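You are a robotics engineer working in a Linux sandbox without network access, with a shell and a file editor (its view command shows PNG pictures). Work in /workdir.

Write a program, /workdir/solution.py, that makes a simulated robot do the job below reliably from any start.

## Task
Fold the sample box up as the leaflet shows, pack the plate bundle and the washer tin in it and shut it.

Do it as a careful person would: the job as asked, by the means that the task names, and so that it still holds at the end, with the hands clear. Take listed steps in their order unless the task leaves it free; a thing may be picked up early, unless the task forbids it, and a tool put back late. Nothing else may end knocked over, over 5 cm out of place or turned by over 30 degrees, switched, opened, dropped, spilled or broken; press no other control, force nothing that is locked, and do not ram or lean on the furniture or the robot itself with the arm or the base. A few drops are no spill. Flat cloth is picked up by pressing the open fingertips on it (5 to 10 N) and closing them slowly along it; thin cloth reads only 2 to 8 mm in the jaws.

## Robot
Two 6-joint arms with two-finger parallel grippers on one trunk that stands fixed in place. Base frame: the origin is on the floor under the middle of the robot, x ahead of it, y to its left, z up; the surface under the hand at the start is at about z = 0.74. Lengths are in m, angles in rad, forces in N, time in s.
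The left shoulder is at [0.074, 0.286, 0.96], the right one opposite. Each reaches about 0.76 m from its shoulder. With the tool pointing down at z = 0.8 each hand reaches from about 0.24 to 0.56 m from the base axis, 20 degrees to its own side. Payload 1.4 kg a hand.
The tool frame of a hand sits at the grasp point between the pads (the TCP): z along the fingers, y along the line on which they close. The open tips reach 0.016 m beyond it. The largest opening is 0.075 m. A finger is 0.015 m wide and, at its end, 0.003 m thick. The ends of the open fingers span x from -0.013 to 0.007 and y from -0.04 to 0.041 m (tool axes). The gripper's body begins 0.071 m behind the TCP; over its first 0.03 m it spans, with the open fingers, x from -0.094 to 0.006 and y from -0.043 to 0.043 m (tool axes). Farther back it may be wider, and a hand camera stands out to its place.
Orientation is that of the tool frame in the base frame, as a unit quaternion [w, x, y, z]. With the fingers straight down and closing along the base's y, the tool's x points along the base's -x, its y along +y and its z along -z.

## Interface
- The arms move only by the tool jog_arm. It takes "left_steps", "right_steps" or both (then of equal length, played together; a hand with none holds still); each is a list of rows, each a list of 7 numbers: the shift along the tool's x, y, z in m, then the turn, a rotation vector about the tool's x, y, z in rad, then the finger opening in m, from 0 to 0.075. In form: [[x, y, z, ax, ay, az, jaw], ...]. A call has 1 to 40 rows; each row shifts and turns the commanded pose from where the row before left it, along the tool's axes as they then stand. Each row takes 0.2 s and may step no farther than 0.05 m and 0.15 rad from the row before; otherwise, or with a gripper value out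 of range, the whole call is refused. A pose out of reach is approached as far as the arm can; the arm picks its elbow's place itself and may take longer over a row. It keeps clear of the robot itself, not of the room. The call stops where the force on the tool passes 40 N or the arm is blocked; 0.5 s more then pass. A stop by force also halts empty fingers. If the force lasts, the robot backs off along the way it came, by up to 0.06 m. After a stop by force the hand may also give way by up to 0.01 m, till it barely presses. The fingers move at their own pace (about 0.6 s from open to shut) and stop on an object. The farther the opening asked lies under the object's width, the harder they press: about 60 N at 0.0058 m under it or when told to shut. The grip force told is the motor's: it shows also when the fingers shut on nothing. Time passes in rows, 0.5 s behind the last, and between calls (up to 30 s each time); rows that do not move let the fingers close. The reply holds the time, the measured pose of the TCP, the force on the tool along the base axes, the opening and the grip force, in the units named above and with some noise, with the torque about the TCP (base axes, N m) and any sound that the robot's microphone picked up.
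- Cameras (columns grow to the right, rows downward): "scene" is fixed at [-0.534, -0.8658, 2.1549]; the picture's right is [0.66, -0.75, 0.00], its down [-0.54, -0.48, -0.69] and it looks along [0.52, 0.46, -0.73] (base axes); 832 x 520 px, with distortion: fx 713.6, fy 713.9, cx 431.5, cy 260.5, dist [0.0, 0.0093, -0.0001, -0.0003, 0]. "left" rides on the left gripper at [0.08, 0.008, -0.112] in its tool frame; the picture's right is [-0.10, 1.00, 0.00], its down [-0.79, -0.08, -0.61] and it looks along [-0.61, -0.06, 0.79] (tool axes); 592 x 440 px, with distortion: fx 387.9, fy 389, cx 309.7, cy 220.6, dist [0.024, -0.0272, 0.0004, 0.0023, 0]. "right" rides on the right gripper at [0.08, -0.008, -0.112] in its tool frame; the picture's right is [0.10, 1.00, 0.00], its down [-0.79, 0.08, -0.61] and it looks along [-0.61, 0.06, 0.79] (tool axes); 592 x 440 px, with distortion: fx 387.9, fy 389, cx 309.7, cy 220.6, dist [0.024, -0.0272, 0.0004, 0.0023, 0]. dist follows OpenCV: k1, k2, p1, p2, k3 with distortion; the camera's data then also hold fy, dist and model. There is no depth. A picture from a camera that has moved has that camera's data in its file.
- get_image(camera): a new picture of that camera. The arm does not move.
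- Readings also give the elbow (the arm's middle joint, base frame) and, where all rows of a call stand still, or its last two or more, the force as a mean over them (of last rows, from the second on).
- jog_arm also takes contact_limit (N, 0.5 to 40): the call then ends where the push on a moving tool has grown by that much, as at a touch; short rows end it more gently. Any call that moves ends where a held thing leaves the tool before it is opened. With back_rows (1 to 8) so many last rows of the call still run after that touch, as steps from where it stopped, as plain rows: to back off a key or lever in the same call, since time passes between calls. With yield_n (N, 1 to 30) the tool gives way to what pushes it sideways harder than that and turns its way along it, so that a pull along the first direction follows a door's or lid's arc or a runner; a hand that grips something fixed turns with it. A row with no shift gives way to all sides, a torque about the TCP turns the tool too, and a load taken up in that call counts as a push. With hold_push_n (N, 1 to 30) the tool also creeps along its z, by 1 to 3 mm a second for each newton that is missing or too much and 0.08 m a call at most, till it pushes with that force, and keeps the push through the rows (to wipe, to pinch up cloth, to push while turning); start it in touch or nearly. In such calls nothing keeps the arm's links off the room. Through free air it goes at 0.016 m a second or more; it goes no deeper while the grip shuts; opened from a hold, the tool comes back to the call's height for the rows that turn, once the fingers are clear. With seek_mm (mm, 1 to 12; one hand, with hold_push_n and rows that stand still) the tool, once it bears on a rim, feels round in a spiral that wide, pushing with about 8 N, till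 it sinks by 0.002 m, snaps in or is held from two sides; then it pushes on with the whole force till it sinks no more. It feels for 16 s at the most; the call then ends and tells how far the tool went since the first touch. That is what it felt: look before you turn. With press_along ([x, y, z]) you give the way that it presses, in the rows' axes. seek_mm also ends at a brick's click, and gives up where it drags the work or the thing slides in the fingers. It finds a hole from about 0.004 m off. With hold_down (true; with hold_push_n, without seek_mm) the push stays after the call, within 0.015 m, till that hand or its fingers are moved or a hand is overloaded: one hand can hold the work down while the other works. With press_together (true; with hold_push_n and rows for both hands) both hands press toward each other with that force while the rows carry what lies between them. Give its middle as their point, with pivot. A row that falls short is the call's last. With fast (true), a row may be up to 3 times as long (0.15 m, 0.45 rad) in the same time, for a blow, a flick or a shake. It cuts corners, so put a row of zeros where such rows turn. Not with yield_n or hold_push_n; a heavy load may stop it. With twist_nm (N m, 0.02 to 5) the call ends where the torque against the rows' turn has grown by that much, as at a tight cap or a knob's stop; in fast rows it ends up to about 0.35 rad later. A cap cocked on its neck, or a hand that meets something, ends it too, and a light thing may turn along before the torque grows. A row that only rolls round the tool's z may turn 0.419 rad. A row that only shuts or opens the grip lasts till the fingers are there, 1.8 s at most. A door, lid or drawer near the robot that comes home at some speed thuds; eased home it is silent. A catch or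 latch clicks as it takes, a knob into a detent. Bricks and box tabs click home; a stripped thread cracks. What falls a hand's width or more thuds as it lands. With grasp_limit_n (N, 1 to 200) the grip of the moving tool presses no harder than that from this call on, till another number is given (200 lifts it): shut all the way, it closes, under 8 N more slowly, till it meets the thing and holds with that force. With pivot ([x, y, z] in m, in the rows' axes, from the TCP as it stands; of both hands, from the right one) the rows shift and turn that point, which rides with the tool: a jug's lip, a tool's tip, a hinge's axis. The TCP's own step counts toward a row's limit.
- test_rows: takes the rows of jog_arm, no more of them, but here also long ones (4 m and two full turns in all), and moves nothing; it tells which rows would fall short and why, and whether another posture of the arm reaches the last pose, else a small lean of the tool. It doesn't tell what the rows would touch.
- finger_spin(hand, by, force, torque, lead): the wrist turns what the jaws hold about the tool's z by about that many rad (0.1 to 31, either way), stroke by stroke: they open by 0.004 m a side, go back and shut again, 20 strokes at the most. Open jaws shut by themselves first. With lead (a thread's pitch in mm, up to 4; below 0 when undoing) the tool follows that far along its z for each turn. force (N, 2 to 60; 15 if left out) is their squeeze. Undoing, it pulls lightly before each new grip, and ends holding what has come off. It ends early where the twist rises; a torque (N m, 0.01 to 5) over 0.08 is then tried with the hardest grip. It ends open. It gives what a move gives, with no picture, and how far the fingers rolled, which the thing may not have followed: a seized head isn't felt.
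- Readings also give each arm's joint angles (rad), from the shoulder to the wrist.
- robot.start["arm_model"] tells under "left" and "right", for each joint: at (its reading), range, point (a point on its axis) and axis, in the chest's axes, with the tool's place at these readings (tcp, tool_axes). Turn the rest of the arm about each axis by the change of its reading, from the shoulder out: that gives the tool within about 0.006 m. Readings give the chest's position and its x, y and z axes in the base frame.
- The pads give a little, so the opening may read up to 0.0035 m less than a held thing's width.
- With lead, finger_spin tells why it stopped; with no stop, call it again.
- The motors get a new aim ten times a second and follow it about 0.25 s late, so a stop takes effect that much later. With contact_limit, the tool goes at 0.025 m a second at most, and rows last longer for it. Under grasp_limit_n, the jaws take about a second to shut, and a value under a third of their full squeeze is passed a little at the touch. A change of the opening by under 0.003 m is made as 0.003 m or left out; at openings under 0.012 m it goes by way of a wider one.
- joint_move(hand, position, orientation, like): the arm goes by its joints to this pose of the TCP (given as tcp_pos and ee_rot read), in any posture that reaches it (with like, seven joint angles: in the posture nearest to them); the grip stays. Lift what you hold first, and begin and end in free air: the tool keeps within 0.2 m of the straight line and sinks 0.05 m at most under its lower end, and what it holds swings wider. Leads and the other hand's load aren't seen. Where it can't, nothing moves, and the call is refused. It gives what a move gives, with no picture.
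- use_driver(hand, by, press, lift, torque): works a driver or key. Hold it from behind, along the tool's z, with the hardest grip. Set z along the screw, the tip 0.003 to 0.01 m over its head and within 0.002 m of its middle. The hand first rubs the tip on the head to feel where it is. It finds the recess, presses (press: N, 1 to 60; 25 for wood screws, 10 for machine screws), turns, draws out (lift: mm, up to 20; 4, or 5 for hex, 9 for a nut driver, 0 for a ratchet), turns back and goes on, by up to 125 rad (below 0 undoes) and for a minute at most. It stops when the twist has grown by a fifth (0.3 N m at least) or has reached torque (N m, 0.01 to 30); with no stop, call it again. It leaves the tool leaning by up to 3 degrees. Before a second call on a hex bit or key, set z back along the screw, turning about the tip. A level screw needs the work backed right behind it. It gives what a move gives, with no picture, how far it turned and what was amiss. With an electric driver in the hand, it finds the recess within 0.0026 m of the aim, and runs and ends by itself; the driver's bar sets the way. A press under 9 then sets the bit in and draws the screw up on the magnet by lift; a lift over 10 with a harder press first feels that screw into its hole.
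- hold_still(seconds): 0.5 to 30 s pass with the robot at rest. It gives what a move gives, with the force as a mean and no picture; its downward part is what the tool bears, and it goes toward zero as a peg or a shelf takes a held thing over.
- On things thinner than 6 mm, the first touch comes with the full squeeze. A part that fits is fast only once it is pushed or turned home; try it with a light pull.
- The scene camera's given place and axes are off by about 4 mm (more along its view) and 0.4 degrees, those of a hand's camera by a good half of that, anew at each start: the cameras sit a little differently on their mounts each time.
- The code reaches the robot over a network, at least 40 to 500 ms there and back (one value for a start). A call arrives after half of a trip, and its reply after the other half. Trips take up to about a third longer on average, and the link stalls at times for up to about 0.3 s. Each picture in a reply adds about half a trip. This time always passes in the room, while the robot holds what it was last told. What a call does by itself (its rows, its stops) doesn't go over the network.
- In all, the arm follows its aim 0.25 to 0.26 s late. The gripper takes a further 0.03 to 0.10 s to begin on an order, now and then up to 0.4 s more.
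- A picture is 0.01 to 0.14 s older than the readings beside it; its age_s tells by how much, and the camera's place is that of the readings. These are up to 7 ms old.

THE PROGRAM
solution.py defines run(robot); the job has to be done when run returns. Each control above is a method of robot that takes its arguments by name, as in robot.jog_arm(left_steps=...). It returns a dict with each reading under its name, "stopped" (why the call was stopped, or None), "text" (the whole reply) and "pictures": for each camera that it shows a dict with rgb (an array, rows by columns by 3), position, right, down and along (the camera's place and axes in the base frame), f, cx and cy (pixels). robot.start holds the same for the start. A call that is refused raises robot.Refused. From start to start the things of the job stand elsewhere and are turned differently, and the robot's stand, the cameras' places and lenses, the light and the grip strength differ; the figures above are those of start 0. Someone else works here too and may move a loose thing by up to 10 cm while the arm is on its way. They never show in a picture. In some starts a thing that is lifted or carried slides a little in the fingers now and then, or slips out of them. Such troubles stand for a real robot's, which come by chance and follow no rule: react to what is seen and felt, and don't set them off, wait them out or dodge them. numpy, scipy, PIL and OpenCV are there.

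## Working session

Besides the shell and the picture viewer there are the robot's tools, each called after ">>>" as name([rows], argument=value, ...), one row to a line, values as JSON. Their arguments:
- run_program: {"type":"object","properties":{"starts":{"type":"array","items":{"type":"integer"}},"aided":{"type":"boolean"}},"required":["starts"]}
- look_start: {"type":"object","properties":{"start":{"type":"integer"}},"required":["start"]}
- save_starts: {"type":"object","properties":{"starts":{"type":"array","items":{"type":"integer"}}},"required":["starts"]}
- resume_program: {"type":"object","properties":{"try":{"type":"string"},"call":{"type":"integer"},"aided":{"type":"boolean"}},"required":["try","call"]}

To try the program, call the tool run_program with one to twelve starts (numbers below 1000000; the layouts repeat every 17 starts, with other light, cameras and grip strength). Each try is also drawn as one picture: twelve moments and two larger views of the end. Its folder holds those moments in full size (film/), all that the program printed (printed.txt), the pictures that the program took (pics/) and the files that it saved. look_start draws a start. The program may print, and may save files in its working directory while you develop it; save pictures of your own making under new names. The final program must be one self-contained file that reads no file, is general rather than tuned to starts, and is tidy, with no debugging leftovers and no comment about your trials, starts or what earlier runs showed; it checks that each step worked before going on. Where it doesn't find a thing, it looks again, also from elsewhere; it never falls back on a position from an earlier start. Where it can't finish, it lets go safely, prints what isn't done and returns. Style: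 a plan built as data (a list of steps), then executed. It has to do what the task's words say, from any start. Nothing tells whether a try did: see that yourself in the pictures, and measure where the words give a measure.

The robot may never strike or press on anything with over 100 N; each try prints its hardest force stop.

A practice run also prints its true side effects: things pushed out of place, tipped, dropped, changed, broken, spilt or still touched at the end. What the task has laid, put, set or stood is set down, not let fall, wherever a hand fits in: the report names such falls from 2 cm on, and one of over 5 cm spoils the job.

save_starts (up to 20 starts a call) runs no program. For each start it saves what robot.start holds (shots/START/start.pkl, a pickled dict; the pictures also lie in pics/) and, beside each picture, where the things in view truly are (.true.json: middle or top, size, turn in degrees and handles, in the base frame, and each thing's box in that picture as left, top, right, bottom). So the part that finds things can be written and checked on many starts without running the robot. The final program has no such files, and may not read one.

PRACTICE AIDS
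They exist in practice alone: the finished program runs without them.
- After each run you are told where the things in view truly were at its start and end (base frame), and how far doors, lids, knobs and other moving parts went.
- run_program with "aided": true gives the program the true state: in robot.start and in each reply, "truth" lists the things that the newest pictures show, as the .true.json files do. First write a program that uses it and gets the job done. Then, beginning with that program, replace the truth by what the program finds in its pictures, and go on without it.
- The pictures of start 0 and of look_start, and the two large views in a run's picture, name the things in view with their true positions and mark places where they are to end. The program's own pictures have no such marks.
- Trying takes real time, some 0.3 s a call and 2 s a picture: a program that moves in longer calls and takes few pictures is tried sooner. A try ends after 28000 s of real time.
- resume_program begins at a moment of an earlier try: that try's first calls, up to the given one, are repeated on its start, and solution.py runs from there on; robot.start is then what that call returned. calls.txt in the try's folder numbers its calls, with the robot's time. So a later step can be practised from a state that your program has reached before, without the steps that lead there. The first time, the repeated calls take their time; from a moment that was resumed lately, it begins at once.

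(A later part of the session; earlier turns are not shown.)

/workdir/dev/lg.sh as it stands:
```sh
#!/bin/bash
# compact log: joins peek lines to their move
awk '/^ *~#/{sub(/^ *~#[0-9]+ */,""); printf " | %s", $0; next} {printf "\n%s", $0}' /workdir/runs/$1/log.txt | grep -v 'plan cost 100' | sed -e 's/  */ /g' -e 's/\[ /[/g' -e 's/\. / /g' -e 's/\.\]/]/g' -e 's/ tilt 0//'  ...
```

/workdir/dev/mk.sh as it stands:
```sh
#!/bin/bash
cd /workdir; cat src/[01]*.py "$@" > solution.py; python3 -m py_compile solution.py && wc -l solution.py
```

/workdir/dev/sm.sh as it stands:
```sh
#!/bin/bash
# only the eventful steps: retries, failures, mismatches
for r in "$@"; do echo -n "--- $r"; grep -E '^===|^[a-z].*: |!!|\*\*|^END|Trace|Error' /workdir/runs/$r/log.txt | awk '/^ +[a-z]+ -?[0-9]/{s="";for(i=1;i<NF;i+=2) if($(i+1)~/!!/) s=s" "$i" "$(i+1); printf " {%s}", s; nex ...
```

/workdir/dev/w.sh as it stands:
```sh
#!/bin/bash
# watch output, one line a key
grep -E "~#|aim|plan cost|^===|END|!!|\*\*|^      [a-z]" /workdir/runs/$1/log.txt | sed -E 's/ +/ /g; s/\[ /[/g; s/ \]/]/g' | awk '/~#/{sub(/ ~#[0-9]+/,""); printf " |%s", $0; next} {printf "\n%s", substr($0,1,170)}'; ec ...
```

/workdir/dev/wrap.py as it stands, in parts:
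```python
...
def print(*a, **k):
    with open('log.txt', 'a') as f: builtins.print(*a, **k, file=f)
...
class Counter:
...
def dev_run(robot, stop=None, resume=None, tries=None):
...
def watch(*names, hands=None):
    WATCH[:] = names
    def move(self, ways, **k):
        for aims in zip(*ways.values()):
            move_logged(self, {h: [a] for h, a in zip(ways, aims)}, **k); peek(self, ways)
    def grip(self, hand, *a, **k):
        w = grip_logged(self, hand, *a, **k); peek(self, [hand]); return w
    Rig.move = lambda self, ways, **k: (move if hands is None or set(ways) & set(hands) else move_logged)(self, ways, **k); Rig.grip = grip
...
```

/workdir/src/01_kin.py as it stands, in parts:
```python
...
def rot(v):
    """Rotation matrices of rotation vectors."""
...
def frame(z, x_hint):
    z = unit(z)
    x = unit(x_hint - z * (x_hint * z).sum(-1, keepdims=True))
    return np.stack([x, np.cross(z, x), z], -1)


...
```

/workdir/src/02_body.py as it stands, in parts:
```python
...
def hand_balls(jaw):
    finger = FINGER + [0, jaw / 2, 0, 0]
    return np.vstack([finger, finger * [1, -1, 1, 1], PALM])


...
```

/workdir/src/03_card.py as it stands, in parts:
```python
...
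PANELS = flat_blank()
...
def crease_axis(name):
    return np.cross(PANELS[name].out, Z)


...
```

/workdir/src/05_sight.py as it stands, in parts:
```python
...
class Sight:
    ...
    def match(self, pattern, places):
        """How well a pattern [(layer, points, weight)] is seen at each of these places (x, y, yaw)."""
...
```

>>> run_program(starts=[4,15,32,22,29,26,19,27], aided=true)

```text
start 4: the program ran to its end; ended at 1070 s after 365 calls; force stops 0; side effects: none; picture: runs/100_start4/film.png
truly, at the start (base frame, m): sample box middle [0.444, 0.135, 0.741], turned 153.0 degrees; plate bundle middle [0.378, -0.208, 0.748], turned 41.0 degrees; sample box inside top [0.444, 0.134, 0.743], turned 153.0 degrees; washer tin middle [0.493, -0.244, 0.748], turned -82.0 degrees; sample box right front ear middle [0.391, 0.283, 0.741], turned to -0.0 degrees (shut 90.0, open 0.0); ear defenders middle [0.1, -0.8, 1.001], turned 170.0 degrees; folded work shirt middle [0.49, 0.596, 0.769], turned -89.0 degrees; sample box right side middle [0.342, 0.187, 0.741], turned to -0.0 degrees (shut 90.0, open 0.0); folded work shirt middle [0.507, 0.601, 0.749], turned -91.0 degrees; sample box inner wall middle [0.521, 0.288, 0.741], turned to -0.0 degrees (shut 90.0, open 0.0); sample box wall top middle [0.507, 0.261, 0.741], turned to -0.0 degrees (shut 90.0, open 0.0); sample box front wall middle [0.493, 0.233, 0.741], turned to -0.0 degrees (shut 90.0, open 0.0); safety goggles middle [-0.1, -0.7, 0.997], turned -170.0 degrees; top tool cabinet drawer middle [-0.1, -0.667, 0.872], slid to 0.0 (shut 0.0, open 0.375); sample box right back ear middle [0.294, 0.091, 0.741], turned to 0.0 degrees (shut 90.0, open 0.0); sample box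 lid flap middle [0.304, -0.144, 0.741], turned to 0.0 degrees (shut 90.0, open 0.0)
truly, at the end (base frame, m): folded work shirt middle [0.49, 0.596, 0.769], turned -89.0 degrees; ear defenders middle [0.1, -0.8, 1.001], turned 170.0 degrees; sample box wall top middle [0.392, 0.165, 0.797], turned to 89.3 degrees (shut 90.0, open 0.0); sample box front wall middle [0.392, 0.169, 0.769], turned to 89.5 degrees (shut 90.0, open 0.0)
truly, parts that move: sample box right front ear turns from 90 (shut) to 0 (open) degrees: -0 at the start, -7.1 to 156 on the way, 89.6 at the end; sample box right side turns from 90 (shut) to 0 (open) degrees: -0 at the start, -0.1 to 138.2 on the way, 89.7 at the end; sample box inner wall turns from 90 (shut) to 0 (open) degrees: -0 at the start, -0 to 107.9 on the way, 90 at the end; sample box wall top turns from 90 (shut) to 0 (open) degrees: -0 at the start, -0 to 96.7 on the way, 89.3 at the end; sample box front wall turns from 90 (shut) to 0 (open) degrees: -0 at the start, -0.1 to 90.5 on the way, 89.5 at the end; top tool cabinet drawer slides from 0 (shut) to 375 (open) mm: 0 at the start, 0 to 0 on the way, 0 at the end; sample box right back ear turns from 90 (shut) to 0 (open) degrees: 0 at the start, -1.1 to 150.8 on the way, 89.5 at the end; sample box lid flap turns from 90 (shut) to 0 (open) degrees: 0 at the start, 0 to 117.9 on the way, 85.3 at the end
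END None

start 15: the program ran to its end; ended at 668 s after 235 calls; force stops 0; side effects: none; picture: runs/100_start15/film.png
truly, at the start (base frame, m): sample box middle [0.326, 0.072, 0.741], turned -3.0 degrees; plate bundle middle [0.261, -0.228, 0.748], turned -57.0 degrees; sample box inside top [0.326, 0.074, 0.743], turned -3.0 degrees; washer tin middle [0.406, -0.211, 0.748], turned -77.0 degrees; sample box back wall middle [0.332, 0.181, 0.741], turned to -0.0 degrees (shut 90.0, open 0.0); sample box left side middle [0.212, 0.079, 0.741], turned to -0.0 degrees (shut 90.0, open 0.0); sample box right side middle [0.44, 0.065, 0.741], turned to -0.0 degrees (shut 90.0, open 0.0); sample box front wall middle [0.32, -0.037, 0.741], turned to -0.0 degrees (shut 90.0, open 0.0); sample box inner wall middle [0.316, -0.098, 0.741], turned to 0.0 degrees (shut 90.0, open 0.0); sample box left back ear middle [0.218, 0.186, 0.741], turned to 0.0 degrees (shut 90.0, open 0.0); sample box wall top middle [0.318, -0.068, 0.741], turned to -0.0 degrees (shut 90.0, open 0.0); sample box right back ear middle [0.446, 0.173, 0.741], turned to 0.0 degrees (shut 90.0, open 0.0); sample box left front ear middle [0.206, -0.029, 0.741], turned to -0.0 degrees (shut 90.0, open 0.0); sample box right front ear middle [0.433, -0.042, 0.741], turned to -0.0 degrees (shut 90.0, open 0.0); sample box lid middle [0.338, 0.285, 0.741], turned to 0.0 degrees (shut 90.0, open 0.0); folding leaflet middle [0.588, 0.147, 0.873], turned -96.0 degrees
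truly, at the end (base frame, m): sample box middle [0.422, -0.187, 0.742], turned 26.0 degrees; plate bundle middle [0.361, -0.475, 0.748], turned -57.0 degrees; sample box inside top [0.422, -0.186, 0.743], turned 26.0 degrees; washer tin middle [0.504, -0.434, 0.748], turned -77.0 degrees; sample box left front ear middle [0.389, -0.324, 0.769], turned to -1.3 degrees (shut 90.0, open 0.0); folded work shirt middle [0.34, 0.646, 0.769], turned -89.0 degrees; sample box inner wall middle [0.497, -0.341, 0.742], turned to 0.5 degrees (shut 90.0, open 0.0); sample box left side middle [0.342, -0.227, 0.769], turned to 83.7 degrees (shut 90.0, open 0.0); sample box wall top middle [0.484, -0.313, 0.742], turned to 0.3 degrees (shut 90.0, open 0.0); sample box front wall middle [0.47, -0.286, 0.742], turned to 0.4 degrees (shut 90.0, open 0.0); sample box right front ear middle [0.558, -0.241, 0.767], turned to -8.0 degrees (shut 90.0, open 0.0); sample box left back ear middle [0.3, -0.128, 0.771], turned to 11.7 degrees (shut 90.0, open 0.0)
truly, parts that move: sample box back wall turns from 90 (shut) to 0 (open) degrees: -0 at the start, -7.5 to 14.1 on the way, -1.2 at the end; sample box left side turns from 90 (shut) to 0 (open) degrees: -0 at the start, -0 to 141.5 on the way, 83.7 at the end; sample box right side turns from 90 (shut) to 0 (open) degrees: -0 at the start, -0 to 147.1 on the way, 73.7 at the end; sample box front wall turns from 90 (shut) to 0 (open) degrees: -0 at the start, -0.1 to 3.3 on the way, 0.4 at the end; sample box inner wall turns from 90 (shut) to 0 (open) degrees: 0 at the start, 0 to 0.5 on the way, 0.5 at the end; sample box left back ear turns from 90 (shut) to 0 (open) degrees: 0 at the start, -11.2 to 22.8 on the way, 11.7 at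 the end; sample box wall top turns from 90 (shut) to 0 (open) degrees: -0 at the start, -0 to 0.7 on the way, 0.3 at the end; sample box right back ear turns from 90 (shut) to 0 (open) degrees: 0 at the start, -25.3 to 155 on the way, 86.8 at the end
END turn the near back ear in

start 32: the program ran to its end; ended at 1247 s after 417 calls; force stops 0; side effects: none; picture: runs/100_start32/film.png
truly, at the start (base frame, m): sample box middle [0.326, 0.072, 0.741], turned -3.0 degrees; plate bundle middle [0.261, -0.228, 0.748], turned -57.0 degrees; sample box inside top [0.326, 0.074, 0.743], turned -3.0 degrees; washer tin middle [0.406, -0.211, 0.748], turned -77.0 degrees; sample box back wall middle [0.332, 0.181, 0.741], turned to -0.0 degrees (shut 90.0, open 0.0); sample box inner wall middle [0.316, -0.098, 0.741], turned to 0.0 degrees (shut 90.0, open 0.0); sample box left side middle [0.212, 0.079, 0.741], turned to -0.0 degrees (shut 90.0, open 0.0); sample box wall top middle [0.318, -0.068, 0.741], turned to -0.0 degrees (shut 90.0, open 0.0); sample box right side middle [0.44, 0.065, 0.741], turned to -0.0 degrees (shut 90.0, open 0.0); sample box front wall middle [0.32, -0.037, 0.741], turned to -0.0 degrees (shut 90.0, open 0.0); sample box left back ear middle [0.218, 0.186, 0.741], turned to 0.0 degrees (shut 90.0, open 0.0); sample box right back ear middle [0.446, 0.173, 0.741], turned to 0.0 degrees (shut 90.0, open 0.0); sample box right front ear middle [0.433, -0.042, 0.741], turned to -0.0 degrees (shut 90.0, open 0.0); sample box left front ear middle [0.206, -0.029, 0.741], turned to -0.0 degrees (shut 90.0, open 0.0); sample box lid middle [0.338, 0.285, 0.741], turned to 0.0 degrees (shut 90.0, open 0.0);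 folding leaflet middle [0.588, 0.147, 0.873], turned -96.0 degrees
truly, at the end (base frame, m): sample box middle [0.357, -0.084, 0.741], turned 3.0 degrees; plate bundle middle [0.373, -0.487, 0.748], turned -57.0 degrees; sample box inside top [0.357, -0.083, 0.743], turned 3.0 degrees; washer tin middle [0.505, -0.446, 0.748], turned -77.0 degrees; folded work shirt middle [0.34, 0.646, 0.769], turned -89.0 degrees; sample box lid flap middle [0.343, 0.184, 0.876], turned to 8.0 degrees (shut 90.0, open 0.0); sample box wall top middle [0.361, -0.163, 0.797], turned to 89.0 degrees (shut 90.0, open 0.0); sample box front wall middle [0.361, -0.166, 0.769], turned to 89.5 degrees (shut 90.0, open 0.0); sample box inner wall middle [0.361, -0.159, 0.77], turned to 90.3 degrees (shut 90.0, open 0.0); sample box lid middle [0.347, 0.105, 0.817], turned to -0.6 degrees (shut 90.0, open 0.0); sample box right lid wing middle [0.449, 0.11, 0.823], turned to 14.1 degrees (shut 90.0, open 0.0); sample box left lid wing middle [0.245, 0.099, 0.824], turned to 15.6 degrees (shut 90.0, open 0.0); ear defenders middle [-0.05, -0.75, 1.001], turned 170.0 degrees
truly, parts that move: sample box back wall turns from 90 (shut) to 0 (open) degrees: -0 at the start, -3 to 88.6 on the way, 35.3 at the end; sample box inner wall turns from 90 (shut) to 0 (open) degrees: 0 at the start, 0 to 108.5 on the way, 90.3 at the end; sample box left side turns from 90 (shut) to 0 (open) degrees: -0 at the start, -0 to 138.7 on the way, 90 at the end; sample box wall top turns from 90 (shut) to 0 (open) degrees: -0 at the start, -0 to 97 on the way, 89 at the end; sample box right side turns from 90 (shut) to 0 (open) degrees: -0 at the start, -0 to 144.2 on the way, 89.8 at the end; sample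 box front wall turns from 90 (shut) to 0 (open) degrees: -0 at the start, -0.2 to 90.5 on the way, 89.5 at the end; sample box left back ear turns from 90 (shut) to 0 (open) degrees: 0 at the start, -6 to 157.2 on the way, 87.5 at the end; sample box right back ear turns from 90 (shut) to 0 (open) degrees: 0 at the start, -17.7 to 152.4 on the way, 85.7 at the end
END fold the far wing in

start 22: the program ran to its end; ended at 1045 s after 345 calls; force stops 0; side effects: none; picture: runs/100_start22/film.png
truly, at the start (base frame, m): sample box middle [0.5, 0.199, 0.741], turned 161.0 degrees; plate bundle middle [0.408, -0.218, 0.748], turned 44.0 degrees; sample box inside top [0.5, 0.198, 0.743], turned 161.0 degrees; washer tin middle [0.5, -0.203, 0.748], turned -92.0 degrees; sample box right back ear middle [0.357, 0.134, 0.741], turned to 0.0 degrees (shut 90.0, open 0.0); sample box right side middle [0.392, 0.236, 0.741], turned to -0.0 degrees (shut 90.0, open 0.0); sample box back wall middle [0.465, 0.096, 0.741], turned to -0.0 degrees (shut 90.0, open 0.0); sample box right lid wing middle [0.332, 0.028, 0.741], turned to 0.0 degrees (shut 90.0, open 0.0); sample box right front ear middle [0.427, 0.338, 0.741], turned to -0.0 degrees (shut 90.0, open 0.0); sample box lid middle [0.431, -0.002, 0.741], turned to 0.0 degrees (shut 90.0, open 0.0); sample box front wall middle [0.535, 0.303, 0.741], turned to -0.0 degrees (shut 90.0, open 0.0); sample box left back ear middle [0.573, 0.061, 0.741], turned to 0.0 degrees (shut 90.0, open 0.0); sample box wall top middle [0.545, 0.332, 0.741], turned to -0.0 degrees (shut 90.0, open 0.0); sample box left side middle [0.608, 0.163, 0.741], turned to -0.0 degrees (shut 90.0, open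 0.0); ear defenders middle [0.1, -0.8, 1.001], turned 170.0 degrees; sample box left lid wing middle [0.528, -0.039, 0.741], turned to 0.0 degrees (shut 90.0, open 0.0)
truly, at the end (base frame, m): sample box middle [0.39, 0.094, 0.741], turned 178.0 degrees; folded work shirt middle [0.49, 0.596, 0.769], turned -89.0 degrees; ear defenders middle [0.1, -0.8, 1.001], turned 170.0 degrees; sample box wall top middle [0.393, 0.173, 0.797], turned to 90.4 degrees (shut 90.0, open 0.0); sample box front wall middle [0.393, 0.176, 0.769], turned to 89.5 degrees (shut 90.0, open 0.0)
truly, parts that move: sample box right back ear turns from 90 (shut) to 0 (open) degrees: 0 at the start, -10.9 to 151.1 on the way, 89.5 at the end; sample box right side turns from 90 (shut) to 0 (open) degrees: -0 at the start, -1.5 to 140 on the way, 89.8 at the end; sample box back wall turns from 90 (shut) to 0 (open) degrees: -0 at the start, -2.5 to 90.4 on the way, 87.9 at the end; sample box right lid wing turns from 90 (shut) to 0 (open) degrees: 0 at the start, 0 to 170.1 on the way, 101.1 at the end; sample box right front ear turns from 90 (shut) to 0 (open) degrees: -0 at the start, -10.9 to 152.7 on the way, 89.6 at the end; sample box lid turns from 90 (shut) to 0 (open) degrees: 0 at the start, -1.2 to 94.6 on the way, 94.6 at the end; sample box front wall turns from 90 (shut) to 0 (open) degrees: -0 at the start, -0.1 to 90.5 on the way, 89.5 at the end; sample box left back ear turns from 90 (shut) to 0 (open) degrees: 0 at the start, -12.8 to 149 on the way, 89.6 at the end
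END None

start 29: the program ran to its end; ended at 1246 s after 420 calls; force stops 0; side effects: none; picture: runs/100_start29/film.png
truly, at the start (base frame, m): sample box middle [0.48, 0.096, 0.741], turned 176.0 degrees; plate bundle middle [0.396, -0.318, 0.748], turned -71.0 degrees; sample box inside top [0.48, 0.095, 0.743], turned 176.0 degrees; washer tin middle [0.573, -0.367, 0.748], turned -72.0 degrees; folded work shirt middle [0.49, 0.496, 0.769], turned -89.0 degrees; folded work shirt middle [0.507, 0.501, 0.749], turned -91.0 degrees; sample box right front ear middle [0.373, 0.211, 0.741], turned to -0.0 degrees (shut 90.0, open 0.0); sample box inner wall middle [0.491, 0.267, 0.741], turned to -0.0 degrees (shut 90.0, open 0.0); sample box wall top middle [0.489, 0.236, 0.741], turned to -0.0 degrees (shut 90.0, open 0.0); sample box front wall middle [0.487, 0.205, 0.741], turned to -0.0 degrees (shut 90.0, open 0.0); sample box right side middle [0.366, 0.103, 0.741], turned to -0.0 degrees (shut 90.0, open 0.0); sample box left front ear middle [0.6, 0.197, 0.741], turned to -0.0 degrees (shut 90.0, open 0.0); top tool cabinet drawer middle [-0.1, -0.767, 0.872], slid to 0.0 (shut 0.0, open 0.375); sample box lid flap middle [0.461, -0.216, 0.741], turned to 0.0 degrees (shut 90.0, open 0.0)
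truly, at the end (base frame, m): folded work shirt middle [0.49, 0.496, 0.769], turned -89.0 degrees; folded work shirt middle [0.507, 0.501, 0.749], turned -91.0 degrees; sample box wall top middle [0.379, 0.197, 0.797], turned to 90.1 degrees (shut 90.0, open 0.0); sample box front wall middle [0.379, 0.201, 0.769], turned to 89.5 degrees (shut 90.0, open 0.0); sample box lid middle [0.382, 0.112, 0.793], turned to 94.6 degrees (shut 90.0, open 0.0); sample box right side middle [0.295, 0.117, 0.769], turned to 89.7 degrees (shut 90.0, open 0.0)
truly, parts that move: sample box right front ear turns from 90 (shut) to 0 (open) degrees: -0 at the start, -9.8 to 158 on the way, 89.6 at the end; sample box inner wall turns from 90 (shut) to 0 (open) degrees: -0 at the start, -0 to 107.3 on the way, 89.2 at the end; sample box wall top turns from 90 (shut) to 0 (open) degrees: -0 at the start, -0 to 96.9 on the way, 90.1 at the end; sample box front wall turns from 90 (shut) to 0 (open) degrees: -0 at the start, -0.2 to 90.5 on the way, 89.5 at the end; sample box right side turns from 90 (shut) to 0 (open) degrees: -0 at the start, -2.9 to 140.9 on the way, 89.7 at the end; sample box left front ear turns from 90 (shut) to 0 (open) degrees: -0 at the start, -12.3 to 153.5 on the way, 89.6 at the end; top tool cabinet drawer slides from 0 (shut) to 375 (open) mm: 0 at the start, 0 to 0 on the way, 0 at the end; sample box lid flap turns from 90 (shut) to 0 (open) degrees: 0 at the start, 0 to 112.4 on the way, 85.2 at the end
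END None

start 26: the program ran to its end; ended at 1180 s after 404 calls; force stops 0; side effects: none; picture: runs/100_start26/film.png
truly, at the start (base frame, m): sample box middle [0.492, 0.219, 0.741], turned 170.0 degrees; plate bundle middle [0.5, -0.188, 0.748], turned -80.0 degrees; sample box inside top [0.492, 0.217, 0.743], turned 170.0 degrees; washer tin middle [0.625, -0.223, 0.748], turned -94.0 degrees; ear defenders middle [0.15, -0.75, 1.001], turned 170.0 degrees; sample box right front ear middle [0.398, 0.344, 0.741], turned to -0.0 degrees (shut 90.0, open 0.0); folded work shirt middle [0.54, 0.646, 0.769], turned -89.0 degrees; folded work shirt middle [0.557, 0.651, 0.749], turned -91.0 degrees; sample box inner wall middle [0.521, 0.387, 0.741], turned to 0.0 degrees (shut 90.0, open 0.0); sample box wall top middle [0.516, 0.357, 0.741], turned to -0.0 degrees (shut 90.0, open 0.0); sample box front wall middle [0.511, 0.327, 0.741], turned to -0.0 degrees (shut 90.0, open 0.0); sample box right side middle [0.38, 0.238, 0.741], turned to -0.0 degrees (shut 90.0, open 0.0); top tool cabinet drawer middle [-0.05, -0.617, 0.872], slid to 0.0 (shut 0.0, open 0.375); safety goggles middle [-0.05, -0.65, 0.997], turned -170.0 degrees; second tool cabinet drawer middle [-0.05, -0.617, 0.779], slid to 0.0 (shut 0.0, open 0.375)
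truly, at the end (base frame, m): sample box middle [0.434, 0.087, 0.741], turned -180.0 degrees; ear defenders middle [0.15, -0.75, 1.001], turned 170.0 degrees; folded work shirt middle [0.54, 0.646, 0.769], turned -89.0 degrees; folded work shirt middle [0.557, 0.651, 0.749], turned -91.0 degrees; sample box wall top middle [0.434, 0.166, 0.797], turned to 84.9 degrees (shut 90.0, open 0.0); sample box front wall middle [0.434, 0.169, 0.769], turned to 89.5 degrees (shut 90.0, open 0.0); sample box inner wall middle [0.434, 0.162, 0.77], turned to 94.3 degrees (shut 90.0, open 0.0); safety goggles middle [-0.05, -0.65, 0.997], turned -170.0 degrees; sample box lid flap middle [0.434, 0.158, 0.769], turned to 85.9 degrees (shut 90.0, open 0.0); top tool cabinet drawer middle [-0.05, -0.617, 0.872], slid to 0.0 (shut 0.0, open 0.375)
truly, parts that move: sample box right front ear turns from 90 (shut) to 0 (open) degrees: -0 at the start, -14 to 157.5 on the way, 89.6 at the end; sample box inner wall turns from 90 (shut) to 0 (open) degrees: 0 at the start, 0 to 125.2 on the way, 94.3 at the end; sample box wall top turns from 90 (shut) to 0 (open) degrees: -0 at the start, -0 to 87.9 on the way, 84.9 at the end; sample box front wall turns from 90 (shut) to 0 (open) degrees: -0 at the start, -0.1 to 90.5 on the way, 89.5 at the end; sample box right side turns from 90 (shut) to 0 (open) degrees: -0 at the start, -2.2 to 141.5 on the way, 89.7 at the end; top tool cabinet drawer slides from 0 (shut) to 375 (open) mm: 0 at the start, 0 to 0 on the way, 0 at the end; second tool cabinet drawer slides from 0 (shut) to 375 (open) mm: 0 at the start, 0 to 0 on the way, 0 at the end; sample box right back ear turns from 90 (shut) to 0 (open) degrees: 0 at the start, -14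 to 159.5 on the way, 89.5 at the end
END None

start 19: the program ran to its end; ended at 1156 s after 392 calls; force stops 0; side effects: none; picture: runs/100_start19/film.png
truly, at the start (base frame, m): sample box middle [0.455, 0.213, 0.741], turned -158.0 degrees; plate bundle middle [0.398, -0.156, 0.748], turned -54.0 degrees; sample box inside top [0.456, 0.211, 0.743], turned -158.0 degrees; washer tin middle [0.525, -0.202, 0.748], turned -101.0 degrees; folded work shirt middle [0.489, 0.646, 0.769], turned -89.0 degrees; sample box inner wall middle [0.392, 0.372, 0.741], turned to -0.0 degrees (shut 90.0, open 0.0); folded work shirt middle [0.506, 0.651, 0.749], turned -91.0 degrees; sample box wall top middle [0.403, 0.343, 0.741], turned to -0.0 degrees (shut 90.0, open 0.0); sample box front wall middle [0.415, 0.315, 0.741], turned to -0.0 degrees (shut 90.0, open 0.0); sample box right front ear middle [0.309, 0.271, 0.741], turned to -0.0 degrees (shut 90.0, open 0.0); sample box left front ear middle [0.521, 0.355, 0.741], turned to -0.0 degrees (shut 90.0, open 0.0); sample box right side middle [0.349, 0.171, 0.741], turned to -0.0 degrees (shut 90.0, open 0.0); sample box left side middle [0.561, 0.255, 0.741], turned to -0.0 degrees (shut 90.0, open 0.0)
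truly, at the end (base frame, m): sample box middle [0.388, 0.094, 0.741], turned -180.0 degrees; folded work shirt middle [0.489, 0.646, 0.769], turned -89.0 degrees; folded work shirt middle [0.506, 0.651, 0.749], turned -91.0 degrees; sample box wall top middle [0.387, 0.172, 0.797], turned to 89.6 degrees (shut 90.0, open 0.0); sample box front wall middle [0.387, 0.176, 0.769], turned to 89.5 degrees (shut 90.0, open 0.0); sample box inner wall middle [0.388, 0.168, 0.769], turned to 89.6 degrees (shut 90.0, open 0.0)
truly, parts that move: sample box inner wall turns from 90 (shut) to 0 (open) degrees: -0 at the start, -0 to 105.2 on the way, 89.6 at the end; sample box wall top turns from 90 (shut) to 0 (open) degrees: -0 at the start, -0 to 96.7 on the way, 89.6 at the end; sample box front wall turns from 90 (shut) to 0 (open) degrees: -0 at the start, -0.2 to 90.5 on the way, 89.5 at the end; sample box right front ear turns from 90 (shut) to 0 (open) degrees: -0 at the start, -7.2 to 155.3 on the way, 89.6 at the end; sample box left front ear turns from 90 (shut) to 0 (open) degrees: -0 at the start, -11.8 to 152.6 on the way, 89.6 at the end; sample box right side turns from 90 (shut) to 0 (open) degrees: -0 at the start, -1.3 to 139.7 on the way, 90.1 at the end; sample box left side turns from 90 (shut) to 0 (open) degrees: -0 at the start, -0 to 141.9 on the way, 90.5 at the end; sample box right back ear turns from 90 (shut) to 0 (open) degrees: 0 at the start, -7.4 to 155.4 on the way, 89.5 at the end
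END None

start 27: the program ran to its end; ended at 998 s after 341 calls; force stops 0; side effects: none; picture: runs/100_start27/film.png
truly, at the start (base frame, m): sample box middle [0.502, 0.142, 0.741], turned 145.0 degrees; plate bundle middle [0.371, -0.331, 0.748], turned 156.0 degrees; sample box inside top [0.501, 0.141, 0.743], turned 145.0 degrees; washer tin middle [0.507, -0.264, 0.748], turned -81.0 degrees; sample box lid flap middle [0.321, -0.113, 0.741], turned to 0.0 degrees (shut 90.0, open 0.0); sample box left lid wing middle [0.461, -0.094, 0.741], turned to 0.0 degrees (shut 90.0, open 0.0); sample box lid middle [0.378, -0.032, 0.741], turned to 0.0 degrees (shut 90.0, open 0.0); folded work shirt middle [0.49, 0.546, 0.769], turned -89.0 degrees; sample box right front ear middle [0.471, 0.296, 0.741], turned to -0.0 degrees (shut 90.0, open 0.0); folded work shirt middle [0.507, 0.551, 0.749], turned -91.0 degrees; sample box right side middle [0.408, 0.208, 0.741], turned to -0.0 degrees (shut 90.0, open 0.0); sample box right lid wing middle [0.292, 0.025, 0.741], turned to 0.0 degrees (shut 90.0, open 0.0); sample box left back ear middle [0.533, -0.011, 0.741], turned to 0.0 degrees (shut 90.0, open 0.0); sample box back wall middle [0.439, 0.053, 0.741], turned to -0.0 degrees (shut 90.0, open 0.0); sample box right back ear middle [0.346, 0.12, 0.741], turned to 0.0 degrees (shut 90.0, open 0.0); sample box front wall middle [0.565, 0.232, 0.741], turned to -0.0 degrees (shut 90.0, open 0.0)
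truly, at the end (base frame, m): folded work shirt middle [0.49, 0.546, 0.769], turned -89.0 degrees; sample box wall top middle [0.397, 0.177, 0.797], turned to 90.3 degrees (shut 90.0, open 0.0); sample box front wall middle [0.397, 0.181, 0.769], turned to 89.5 degrees (shut 90.0, open 0.0); sample box lid flap middle [0.397, 0.169, 0.767], turned to 85.4 degrees (shut 90.0, open 0.0); ear defenders middle [0.1, -0.85, 1.001], turned 170.0 degrees; sample box lid middle [0.395, 0.092, 0.793], turned to 94.5 degrees (shut 90.0, open 0.0)
truly, parts that move: sample box lid flap turns from 90 (shut) to 0 (open) degrees: 0 at the start, 0 to 120.2 on the way, 85.4 at the end; sample box left lid wing turns from 90 (shut) to 0 (open) degrees: 0 at the start, 0 to 172 on the way, 102.3 at the end; sample box lid turns from 90 (shut) to 0 (open) degrees: 0 at the start, -1.2 to 94.5 on the way, 94.5 at the end; sample box right front ear turns from 90 (shut) to 0 (open) degrees: -0 at the start, -14.8 to 158 on the way, 89.6 at the end; sample box right side turns from 90 (shut) to 0 (open) degrees: -0 at the start, -0.9 to 141.8 on the way, 89.7 at the end; sample box right lid wing turns from 90 (shut) to 0 (open) degrees: 0 at the start, -0.2 to 172 on the way, 102.3 at the end; sample box left back ear turns from 90 (shut) to 0 (open) degrees: 0 at the start, -14.1 to 150.4 on the way, 84.4 at the end; sample box back wall turns from 90 (shut) to 0 (open) degrees: -0 at the start, -3.1 to 90.4 on the way, 88 at the end
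END None
```

```bash
cd /workdir; dev/sm.sh 100_start{4,22,29,26,19,27,15,32} | sed -E 's/ \{ [nf]w 92\([0-9]+!!\)( fw 92\([0-9]+!!\))?\}//' | cut -c1-200;  W=190 dev/lg.sh 100_start15 | grep -v '^ fit' | sed -n '/turn the far back ear in attempt 0/,$p' | grep -E 'plan cost|===|aim \[-?6[01]|^ ns' | grep -v 'None' | head -50
```

```text
--- 100_start4
#234 627s crack flap attempt 1
#355 1036s shut lid | END None 1070s
--- 100_start22
#336 1012s shut lid | END None 1044s
--- 100_start29
#68 146s crack far side attempt 1
#140 361s turn near back ear in attempt 1
#192 519s crack front wall attempt 1
#301 853s fold far wing in attempt 1
#410 1211s shut lid | END None 1246s
--- 100_start26
#197 545s roll front wall over | !! #207 stopped in row 14 (left hand): the held thing left the tool; the commanded pose is { wt 91(38!!) iw 14(73!!)}
#223 604s roll front wall over attempt 1
#395 1148s shut lid | END None 1180s
--- 100_start19
#25 48s move plate bundle aside | the fingers missed the plate bundle
#40 73s move plate bundle aside attempt 1
#256 709s crack flap attempt 1
#291 854s fold near wing in | ** #307 right hand out of reach, approached as far as the arm can: row 9 (row 9: the arm w | an arm was stopped: out of reach
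#383 1122s shut lid | END None 1156s
--- 100_start27
#332 965s shut lid | END None 998s
--- 100_start15
#168 479s turn far back ear in attempt 1
#190 539s turn near back ear in attempt 1
#201 568s turn near back ear in attempt 2
#212 598s turn near back ear in attempt 2
#223 628s turn near back ear in attempt 2 { nbe 2(12!!)} | END turn the near back ear in 668s
--- 100_start32
#120 302s crack far side attempt 1
#170 481s turn far back ear in { ffe 12(-6!!)}
#181 515s turn far back ear in attempt 1
#192 548s turn far back ear in attempt 2
#214 614s turn near back ear in attempt 1
#228 650s turn near back ear in attempt 2
#239 681s turn near back ear in attempt 2
#391 1198s fold far wing in | the hands find no room for it
#396 1208s fold far wing in attempt 1 | the hands find no room for it
#401 1217s fold far wing in attempt 2 | the hands find no room for it
#406 1225s fold far wing in attempt 2 | the hands find no room for it
#411 1233s fold far wing in attempt 2 | the hands find no room for it | END fold the far wing in 1247s
=== #157 446s turn the far back ear in attempt 0
 plan cost 2.0 option 6 of 12 {'r': ([-0.15, 0.0, -0.99], [0.0, -1.0, 0.0]), 'l': ([0.34, -0.34, -0.88], [0.62, -0.62, 0.48])} at [363.6 -193.7] 2.7s
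 #162 r aim [-60.8 43.7 14.1] miss [-29 20 17.2] F [-0.6 2.3 1 ] w0.0
 ns 83(83) fs 88(87) ffe -8(-10) fbe 11(10)
=== #168 479s turn the far back ear in attempt 1
 plan cost 1.5 option 0 of 12 {'r': ([0.0, 0.15, -0.99], [0.0, -0.99, -0.15]), 'l': ([0.14, -0.14, -0.98], [0.69, -0.7, 0.2])} at [355.6 -198.2] 2.6s
 #173 r aim [-60.7 43.7 14.3] miss [-5.9 1 2.9] F [-0.6 0.4 0.3] w0.0
 ns 83(83) fs 74(73) ffe -9(-10~) fbe 88(87)
=== #179 510s turn the near back ear in attempt 0
 plan cost 7.7 option 10 of 12 {'r': ([0.29, 0.06, -0.96], [0.2, -0.98, 0.0]), 'l': ([0.28, -0.08, -0.96], [0.92, -0.26, 0.3])} at [353.6 -199.3] 2.3s
 #184 r aim [61.8 43.7 15.9] miss [14 3.9 6.3] F [-0.6 1.5 2.2] w0.0
 ns 83(84) fs 74(73) ffe -8(-10~) fbe 87(87)
=== #190 539s turn the near back ear in attempt 1
 plan cost 7.4 option 10 of 12 {'r': ([0.29, 0.06, -0.96], [0.2, -0.98, 0.0]), 'l': ([0.28, -0.08, -0.96], [0.92, -0.26, 0.3])} at [360.1 -199.1] 2.5s
 #195 r aim [61.7 43.7 15.8] miss [14.1 3.7 6.1] F [-0.7 2.2 2.8] w0.0
 ns 83(84) nfe -2(-1) fs 74(73) ffe -9(-10~) fbe 87(87)
=== #201 568s turn the near back ear in attempt 2
 plan cost 5.6 option 10 of 12 {'r': ([0.29, 0.06, -0.96], [0.2, -0.98, 0.0]), 'l': ([0.0, -0.64, -0.76], [0.0, 0.76, -0.64])} at [365.9 -198.3] 2.5s
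 #206 r aim [61.7 43.7 15.8] miss [13.2 3.9 6.5] F [-1.2 1.9 1.8] w0.0
 ns 83(84) nfe -2(-1) fs 73(73) ffe -9(-10~) fbe 86(87)
=== #212 598s turn the near back ear in attempt 2
 plan cost 6.2 option 10 of 12 {'r': ([0.14, 0.06, -0.99], [0.39, -0.92, 0.0]), 'l': ([0.32, -0.56, -0.76], [-0.38, 0.66, -0.64])} at [375.7 -197.2] 2.6s
 #217 r aim [61.8 43.7 15.9] miss [15.4 -1 3.5] F [0.9 0.1 1.1] w0.0
 ns 83(84) nbe 3(5) fs 74(73) ffe -9(-10~) fbe 86(87)
=== #223 628s turn the near back ear in attempt 2
 plan cost 3.9 option 10 of 12 {'r': ([0.0, 0.0, -1.0], [0.2, -0.98, 0.0]), 'l': ([0.32, -0.56, -0.76], [-0.38, 0.66, -0.64])} at [411.4 -190.1] 2.7s
 #228 r aim [61.8 43.7 15.9] miss [23.9 17.3 4.1] F [3.2 5.1 3.7] w0.0
 ns 84(84) nbe 2(12!!) fs 75(74) ffe -8(-10~) fbe 87(87)
```

```bash
cd /workdir; cat > dev/x.py <<'E'
def run(robot):
    watch('near back ear', 'near side', 'back wall', hands=['right'])
    dev_run(robot, resume='/workdir/runs/100_start15/state0179.pkl', stop='turn the far front ear in', tries=1)
E
dev/mk.sh dev/wrap.py dev/x.py
```

```text
2399 solution.py
```

>>> resume_program(try="100_start15", call=179, aided=true)

```text
start 15: the program ran to its end; ended at 557 s after 36 calls; force stops 0; side effects: none; picture: runs/101_start15/film.png
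truly, at the start (base frame, m): sample box middle [0.326, 0.072, 0.741], turned -3.0 degrees; plate bundle middle [0.261, -0.228, 0.748], turned -57.0 degrees; sample box inside top [0.326, 0.074, 0.743], turned -3.0 degrees; washer tin middle [0.406, -0.211, 0.748], turned -77.0 degrees; sample box back wall middle [0.332, 0.181, 0.741], turned to -0.0 degrees (shut 90.0, open 0.0); sample box left side middle [0.212, 0.079, 0.741], turned to -0.0 degrees (shut 90.0, open 0.0); sample box right side middle [0.44, 0.065, 0.741], turned to -0.0 degrees (shut 90.0, open 0.0); sample box front wall middle [0.32, -0.037, 0.741], turned to -0.0 degrees (shut 90.0, open 0.0); sample box inner wall middle [0.316, -0.098, 0.741], turned to 0.0 degrees (shut 90.0, open 0.0); sample box left back ear middle [0.218, 0.186, 0.741], turned to 0.0 degrees (shut 90.0, open 0.0); sample box wall top middle [0.318, -0.068, 0.741], turned to -0.0 degrees (shut 90.0, open 0.0); sample box right back ear middle [0.446, 0.173, 0.741], turned to 0.0 degrees (shut 90.0, open 0.0); sample box left front ear middle [0.206, -0.029, 0.741], turned to -0.0 degrees (shut 90.0, open 0.0); sample box right front ear middle [0.433, -0.042, 0.741], turned to -0.0 degrees (shut 90.0, open 0.0); sample box lid middle [0.338, 0.285, 0.741], turned to 0.0 degrees (shut 90.0, open 0.0); folding leaflet middle [0.588, 0.147, 0.873], turned -96.0 degrees
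truly, at the end (base frame, m): sample box middle [0.355, -0.196, 0.742], turned 14.0 degrees; plate bundle middle [0.361, -0.475, 0.748], turned -57.0 degrees; sample box inside top [0.354, -0.194, 0.743], turned 14.0 degrees; washer tin middle [0.504, -0.434, 0.748], turned -77.0 degrees; sample box left front ear middle [0.294, -0.323, 0.769], turned to -1.2 degrees (shut 90.0, open 0.0); folded work shirt middle [0.34, 0.646, 0.769], turned -89.0 degrees; sample box inner wall middle [0.397, -0.361, 0.742], turned to -0.0 degrees (shut 90.0, open 0.0); sample box wall top middle [0.389, -0.332, 0.742], turned to 0.0 degrees (shut 90.0, open 0.0); sample box front wall middle [0.382, -0.302, 0.742], turned to 0.3 degrees (shut 90.0, open 0.0); sample box right front ear middle [0.477, -0.276, 0.766], turned to -10.3 degrees (shut 90.0, open 0.0); sample box left side middle [0.268, -0.218, 0.769], turned to 83.6 degrees (shut 90.0, open 0.0); sample box right side middle [0.446, -0.173, 0.768], turned to 73.4 degrees (shut 90.0, open 0.0); sample box left back ear middle [0.242, -0.114, 0.77], turned to 0.9 degrees (shut 90.0, open 0.0)
truly, parts that move: sample box back wall turns from 90 (shut) to 0 (open) degrees: -0 at the start, -4.8 to 14.1 on the way, -1.2 at the end; sample box left side turns from 90 (shut) to 0 (open) degrees: -0 at the start, -0 to 141.5 on the way, 83.6 at the end; sample box right side turns from 90 (shut) to 0 (open) degrees: -0 at the start, -0 to 147.1 on the way, 73.4 at the end; sample box front wall turns from 90 (shut) to 0 (open) degrees: -0 at the start, -0.1 to 3.3 on the way, 0.3 at the end; sample box inner wall turns from 90 (shut) to 0 (open) degrees: 0 at the start, 0 to 0 on the way, -0 at the end; sample box left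 back ear turns from 90 (shut) to 0 (open) degrees: 0 at the start, -11.2 to 9.4 on the way, 0.9 at the end; sample box wall top turns from 90 (shut) to 0 (open) degrees: -0 at the start, -0 to -0 on the way, 0 at the end; sample box right back ear turns from 90 (shut) to 0 (open) degrees: 0 at the start, -25.3 to 155 on the way, 87.2 at the end
END turn the near back ear in
```

```bash
cd /workdir; dev/w.sh 101_start15 | cut -c1-150; ls runs/101_start15/pics | grep png | tr '\n' ' '
```

```text
=== #179 0s turn the near back ear in attempt 0
 plan cost 7.7 option 10 of 12 {'r': ([0.29, 0.06, -0.96], [0.2, -0.98, 0.0]), 'l': ([0.28, -0.08, -0.96], [0.92, -0.26, 0.3])} at [353.6 -199.3] 2.3s
 #183 l aim [0. 260. 5.4] miss [3.5 0.3 0.8] F [1.6 -0. 12.4] w49.9
 #184 r aim [116.7 120.5 69.4] miss [2.2 -0.9 0.1] F [0.9 -0.3 -0.7] w0.0 | nbe -1 ns 83 bw -0 tilt 0
 #186 r aim [116.7 120.5 9.4] miss [4.9 -1.6 2.5] F [0.9 0.3 1.5] w0.0 | nbe 4 ns 84 bw -0 tilt 0
 #188 r aim [86.9 121.5 12.9] miss [-7.1 -0.9 0.7] F [2.2 -0.8 0.8] w0.0 | nbe 9 ns 118 bw -4 tilt 1
 #190 r aim [73.8 119.2 14.5] miss [2.6 -1.4 2.6] F [3.6 2.9 1.4] w0.0 | nbe 9 ns 120 bw -4 tilt 1
 #192 r aim [62.1 113. 15.9] miss [11.7 -5. 5.5] F [3.1 1.5 1.] w0.0 | nbe 9 ns 121 bw -4 tilt 1
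 #194 r aim [52.9 103.5 16.] miss [20.4 1.2 6.6] F [3.4 1.4 0.4] w0.0 | nbe 9 ns 123 bw -5 tilt 1
 #196 r aim [46.9 91.6 16.] miss [25.9 2.1 8.1] F [2.4 2.6 2.4] w0.0 | nbe 9 ns 125 bw -5 tilt 1
 #198 r aim [44.8 78.4 16.] miss [27.6 1.9 8.4] F [0.3 1.9 0.8] w0.0 | nbe 7 ns 130 bw -4 tilt 1
 #200 r aim [46.7 65.3 16.] miss [24.6 5.6 7.4] F [0.3 2.4 1.9] w0.0 | nbe -1 ns 135 bw -0 tilt 0
 #202 r aim [52.6 53.3 16.] miss [19.1 4. 6.7] F [2.5 1.7 1.2] w0.0 | nbe -1 ns 135 bw -0 tilt 0
 #204 r aim [61.8 43.7 15.9] miss [16.3 2.1 5.5] F [-0.8 0.1 1.7] w0.0 | nbe -1 ns 131 bw -0 tilt 0
 #207 r aim [45.9 94.4 16.] miss [25.1 -14.2 8.6] F [3. -2.2 1.2] w0.0 | nbe 1 ns 130 bw -0 tilt 0
 #209 r aim [45.9 94.4 76.] miss [0.5 -1.3 1.7] F [0.5 -0.2 -1.7] w0.0 | nbe 1 ns 84 bw -1 tilt 0
 #211 l aim [0. 260. 75.4] miss [0.4 -1.3 1.7] F [0.4 0.2 -1.3] w49.9
 ns 83(84) fs 74(73) ffe -9(-10~) fbe 87(87)
END turn the near back ear in 557s
216_left.png 219_right.png 220_left.png 223_right.png 225_right.png 227_right.png 229_right.png 231_right.png 233_right.png 235_right.png 237_right.png 239_right.png 241_right.png 243_right.png 246_right.png 249_right.png 252_right.png 253_left.png 
```

```bash
cd /workdir; cat > /tmp/tk.py <<'E'
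import glob,re,sys,numpy as np,collections
sys.path.insert(0,'/workdir'); import solution as S
SP=((13,115),(35,115),(13,85),(60,115),(13,62),(90,115)); out=[]
B=S.hand_balls(0.0)[:2*len(S.FINGER)]
for f in sorted(glob.glob('runs/08[3-9]_start*/log.txt')+glob.glob('runs/09[0-9]_start*/log.txt')+glob.glob('runs/100_start*/log.txt')):
    parts=re.split(r'^=== ',open(f).read(),flags=re.M)[1:]
    for i,p in enumerate(parts):
        m=re.match(r'#\d+ \d+s turn the (.*) in attempt (\d)',p)
        if not m: continue
        ear=m.group(1); pl=re.findall(r"plan cost (\S+) option (\d+) of (12|6) \{'.': \((\[[^\]]*\]), (\[[^\]]*\])",p)
        if not pl: continue
        c,o,n,z,x=pl[-1]; span=SP[int(o)//(int(n)//6)]; R=S.frame(np.array(eval(z)),np.array(eval(x))); side=S.PANELS[ear].parent
        up=np.sign(S.crease_axis(ear)@S.PANELS[side].out); ov=[]
        for th in (0,25,50,75,110):
            Rk=S.rot(np.radians(np.clip(th,*span)-90)*up*S.Z)@R
            nn=S.rot(np.radians(th)*up*S.Z)@(-S.PANELS[side].out)
            P=(B[:,:3]-S.END)@Rk.T; h=P[:,2]; sup=P@nn+B[:,3]
            ov.append(int(round(1000*(sup[h<0.044].max()-sup[h<0.008].max()))) if 0 else int(round(1000*(sup[(h>0.03)&(h<0.046)].max()-sup[h<0.008].max()))))
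        ok=not(i+1<len(parts) and ear in parts[i+1].split('\n')[0]) and 'END turn' not in p
        out.append((tuple(ov),span[0],span[1],''.join(w[0] for w in ear.split()[:2]),ok))
c=collections.Counter(out)
for k,v in sorted(c.items(),key=lambda kv:kv[0][0][0]+kv[0][0][1]): print(*k[0],'s',k[1],k[2],k[3],'ok' if k[4] else 'FAIL',v)
E
python3 /tmp/tk.py | column -c 200
```

```text
bash: column: command not found
Exception ignored on flushing sys.stdout:
BrokenPipeError: [Errno 32] Broken pipe
```

```bash
cd /workdir; python3 /tmp/tk.py | paste -d'|' - - -
```

```text
-4 -8 -9 -8 -7 s 90 115 nf ok 12|-3 -6 -8 -8 -8 s 60 115 nf ok 2|-4 -4 -3 -1 2 s 90 115 nb ok 2
-4 -3 -3 -2 5 s 13 62 nb ok 2|0 -4 -6 -8 -8 s 90 115 nf ok 9|-1 -3 -3 -3 -3 s 60 115 nf ok 1
0 -3 -3 -3 -5 s 13 85 ff ok 1|2 -3 -6 -7 -7 s 60 115 nf ok 2|0 1 2 2 2 s 35 115 nb ok 1
4 -2 -8 -8 -8 s 60 115 nf ok 1|8 -6 -9 -9 -8 s 90 115 nf ok 1|2 2 2 2 3 s 13 85 ff ok 4
3 2 2 2 2 s 13 85 nb ok 1|3 2 2 2 2 s 35 115 nb ok 1|4 2 2 2 0 s 13 85 ff ok 10
4 2 2 1 0 s 13 62 ff ok 1|5 2 2 2 -2 s 13 85 ff ok 2|5 2 2 0 -3 s 13 62 fb ok 4
5 4 3 2 2 s 60 115 nb ok 1|9 0 -4 -7 -7 s 90 115 nf ok 1|6 5 4 2 2 s 90 115 nb ok 1
5 7 7 7 7 s 35 115 nb ok 1|6 8 11 13 13 s 90 115 nb FAIL 1|8 7 7 7 8 s 13 85 ff ok 2
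8 7 7 7 7 s 13 115 fb ok 2|8 8 8 8 8 s 13 115 nb ok 16|9 7 7 7 6 s 13 85 ff ok 7
9 7 7 7 7 s 13 115 fb ok 1|10 6 4 3 2 s 90 115 nb FAIL 2|10 7 7 5 -1 s 13 62 fb ok 19
10 7 3 2 2 s 60 115 fb FAIL 2|10 9 9 9 6 s 13 85 ff ok 1|12 10 7 4 2 s 90 115 fb FAIL 1
12 13 13 13 13 s 35 115 nb FAIL 1|11 14 16 16 14 s 90 115 nb FAIL 1|13 13 13 13 13 s 13 115 nb FAIL 2
13 13 13 13 13 s 13 115 nb ok 1|13 13 13 13 13 s 35 115 nb FAIL 1|26 0 -4 -7 -8 s 90 115 nb ok 2
12 15 16 15 13 s 90 115 nb FAIL 1|14 13 13 13 11 s 13 85 ff ok 1|15 12 12 10 9 s 90 115 nb FAIL 1
16 11 11 8 1 s 13 62 fb ok 1|14 16 15 14 14 s 60 115 fb FAIL 1|20 12 10 7 5 s 90 115 nb FAIL 2
19 15 15 10 3 s 13 62 fb ok 3|20 18 17 13 10 s 90 115 nb FAIL 1|23 18 15 15 15 s 35 115 fb ok 1
23 18 15 15 15 s 35 115 fb FAIL 1|25 16 13 8 4 s 90 115 nb FAIL 4|34 7 0 -4 -6 s 90 115 nb FAIL 1
19 24 25 22 19 s 90 115 nb FAIL 2|29 29 29 29 29 s 13 115 fb FAIL 1|
```

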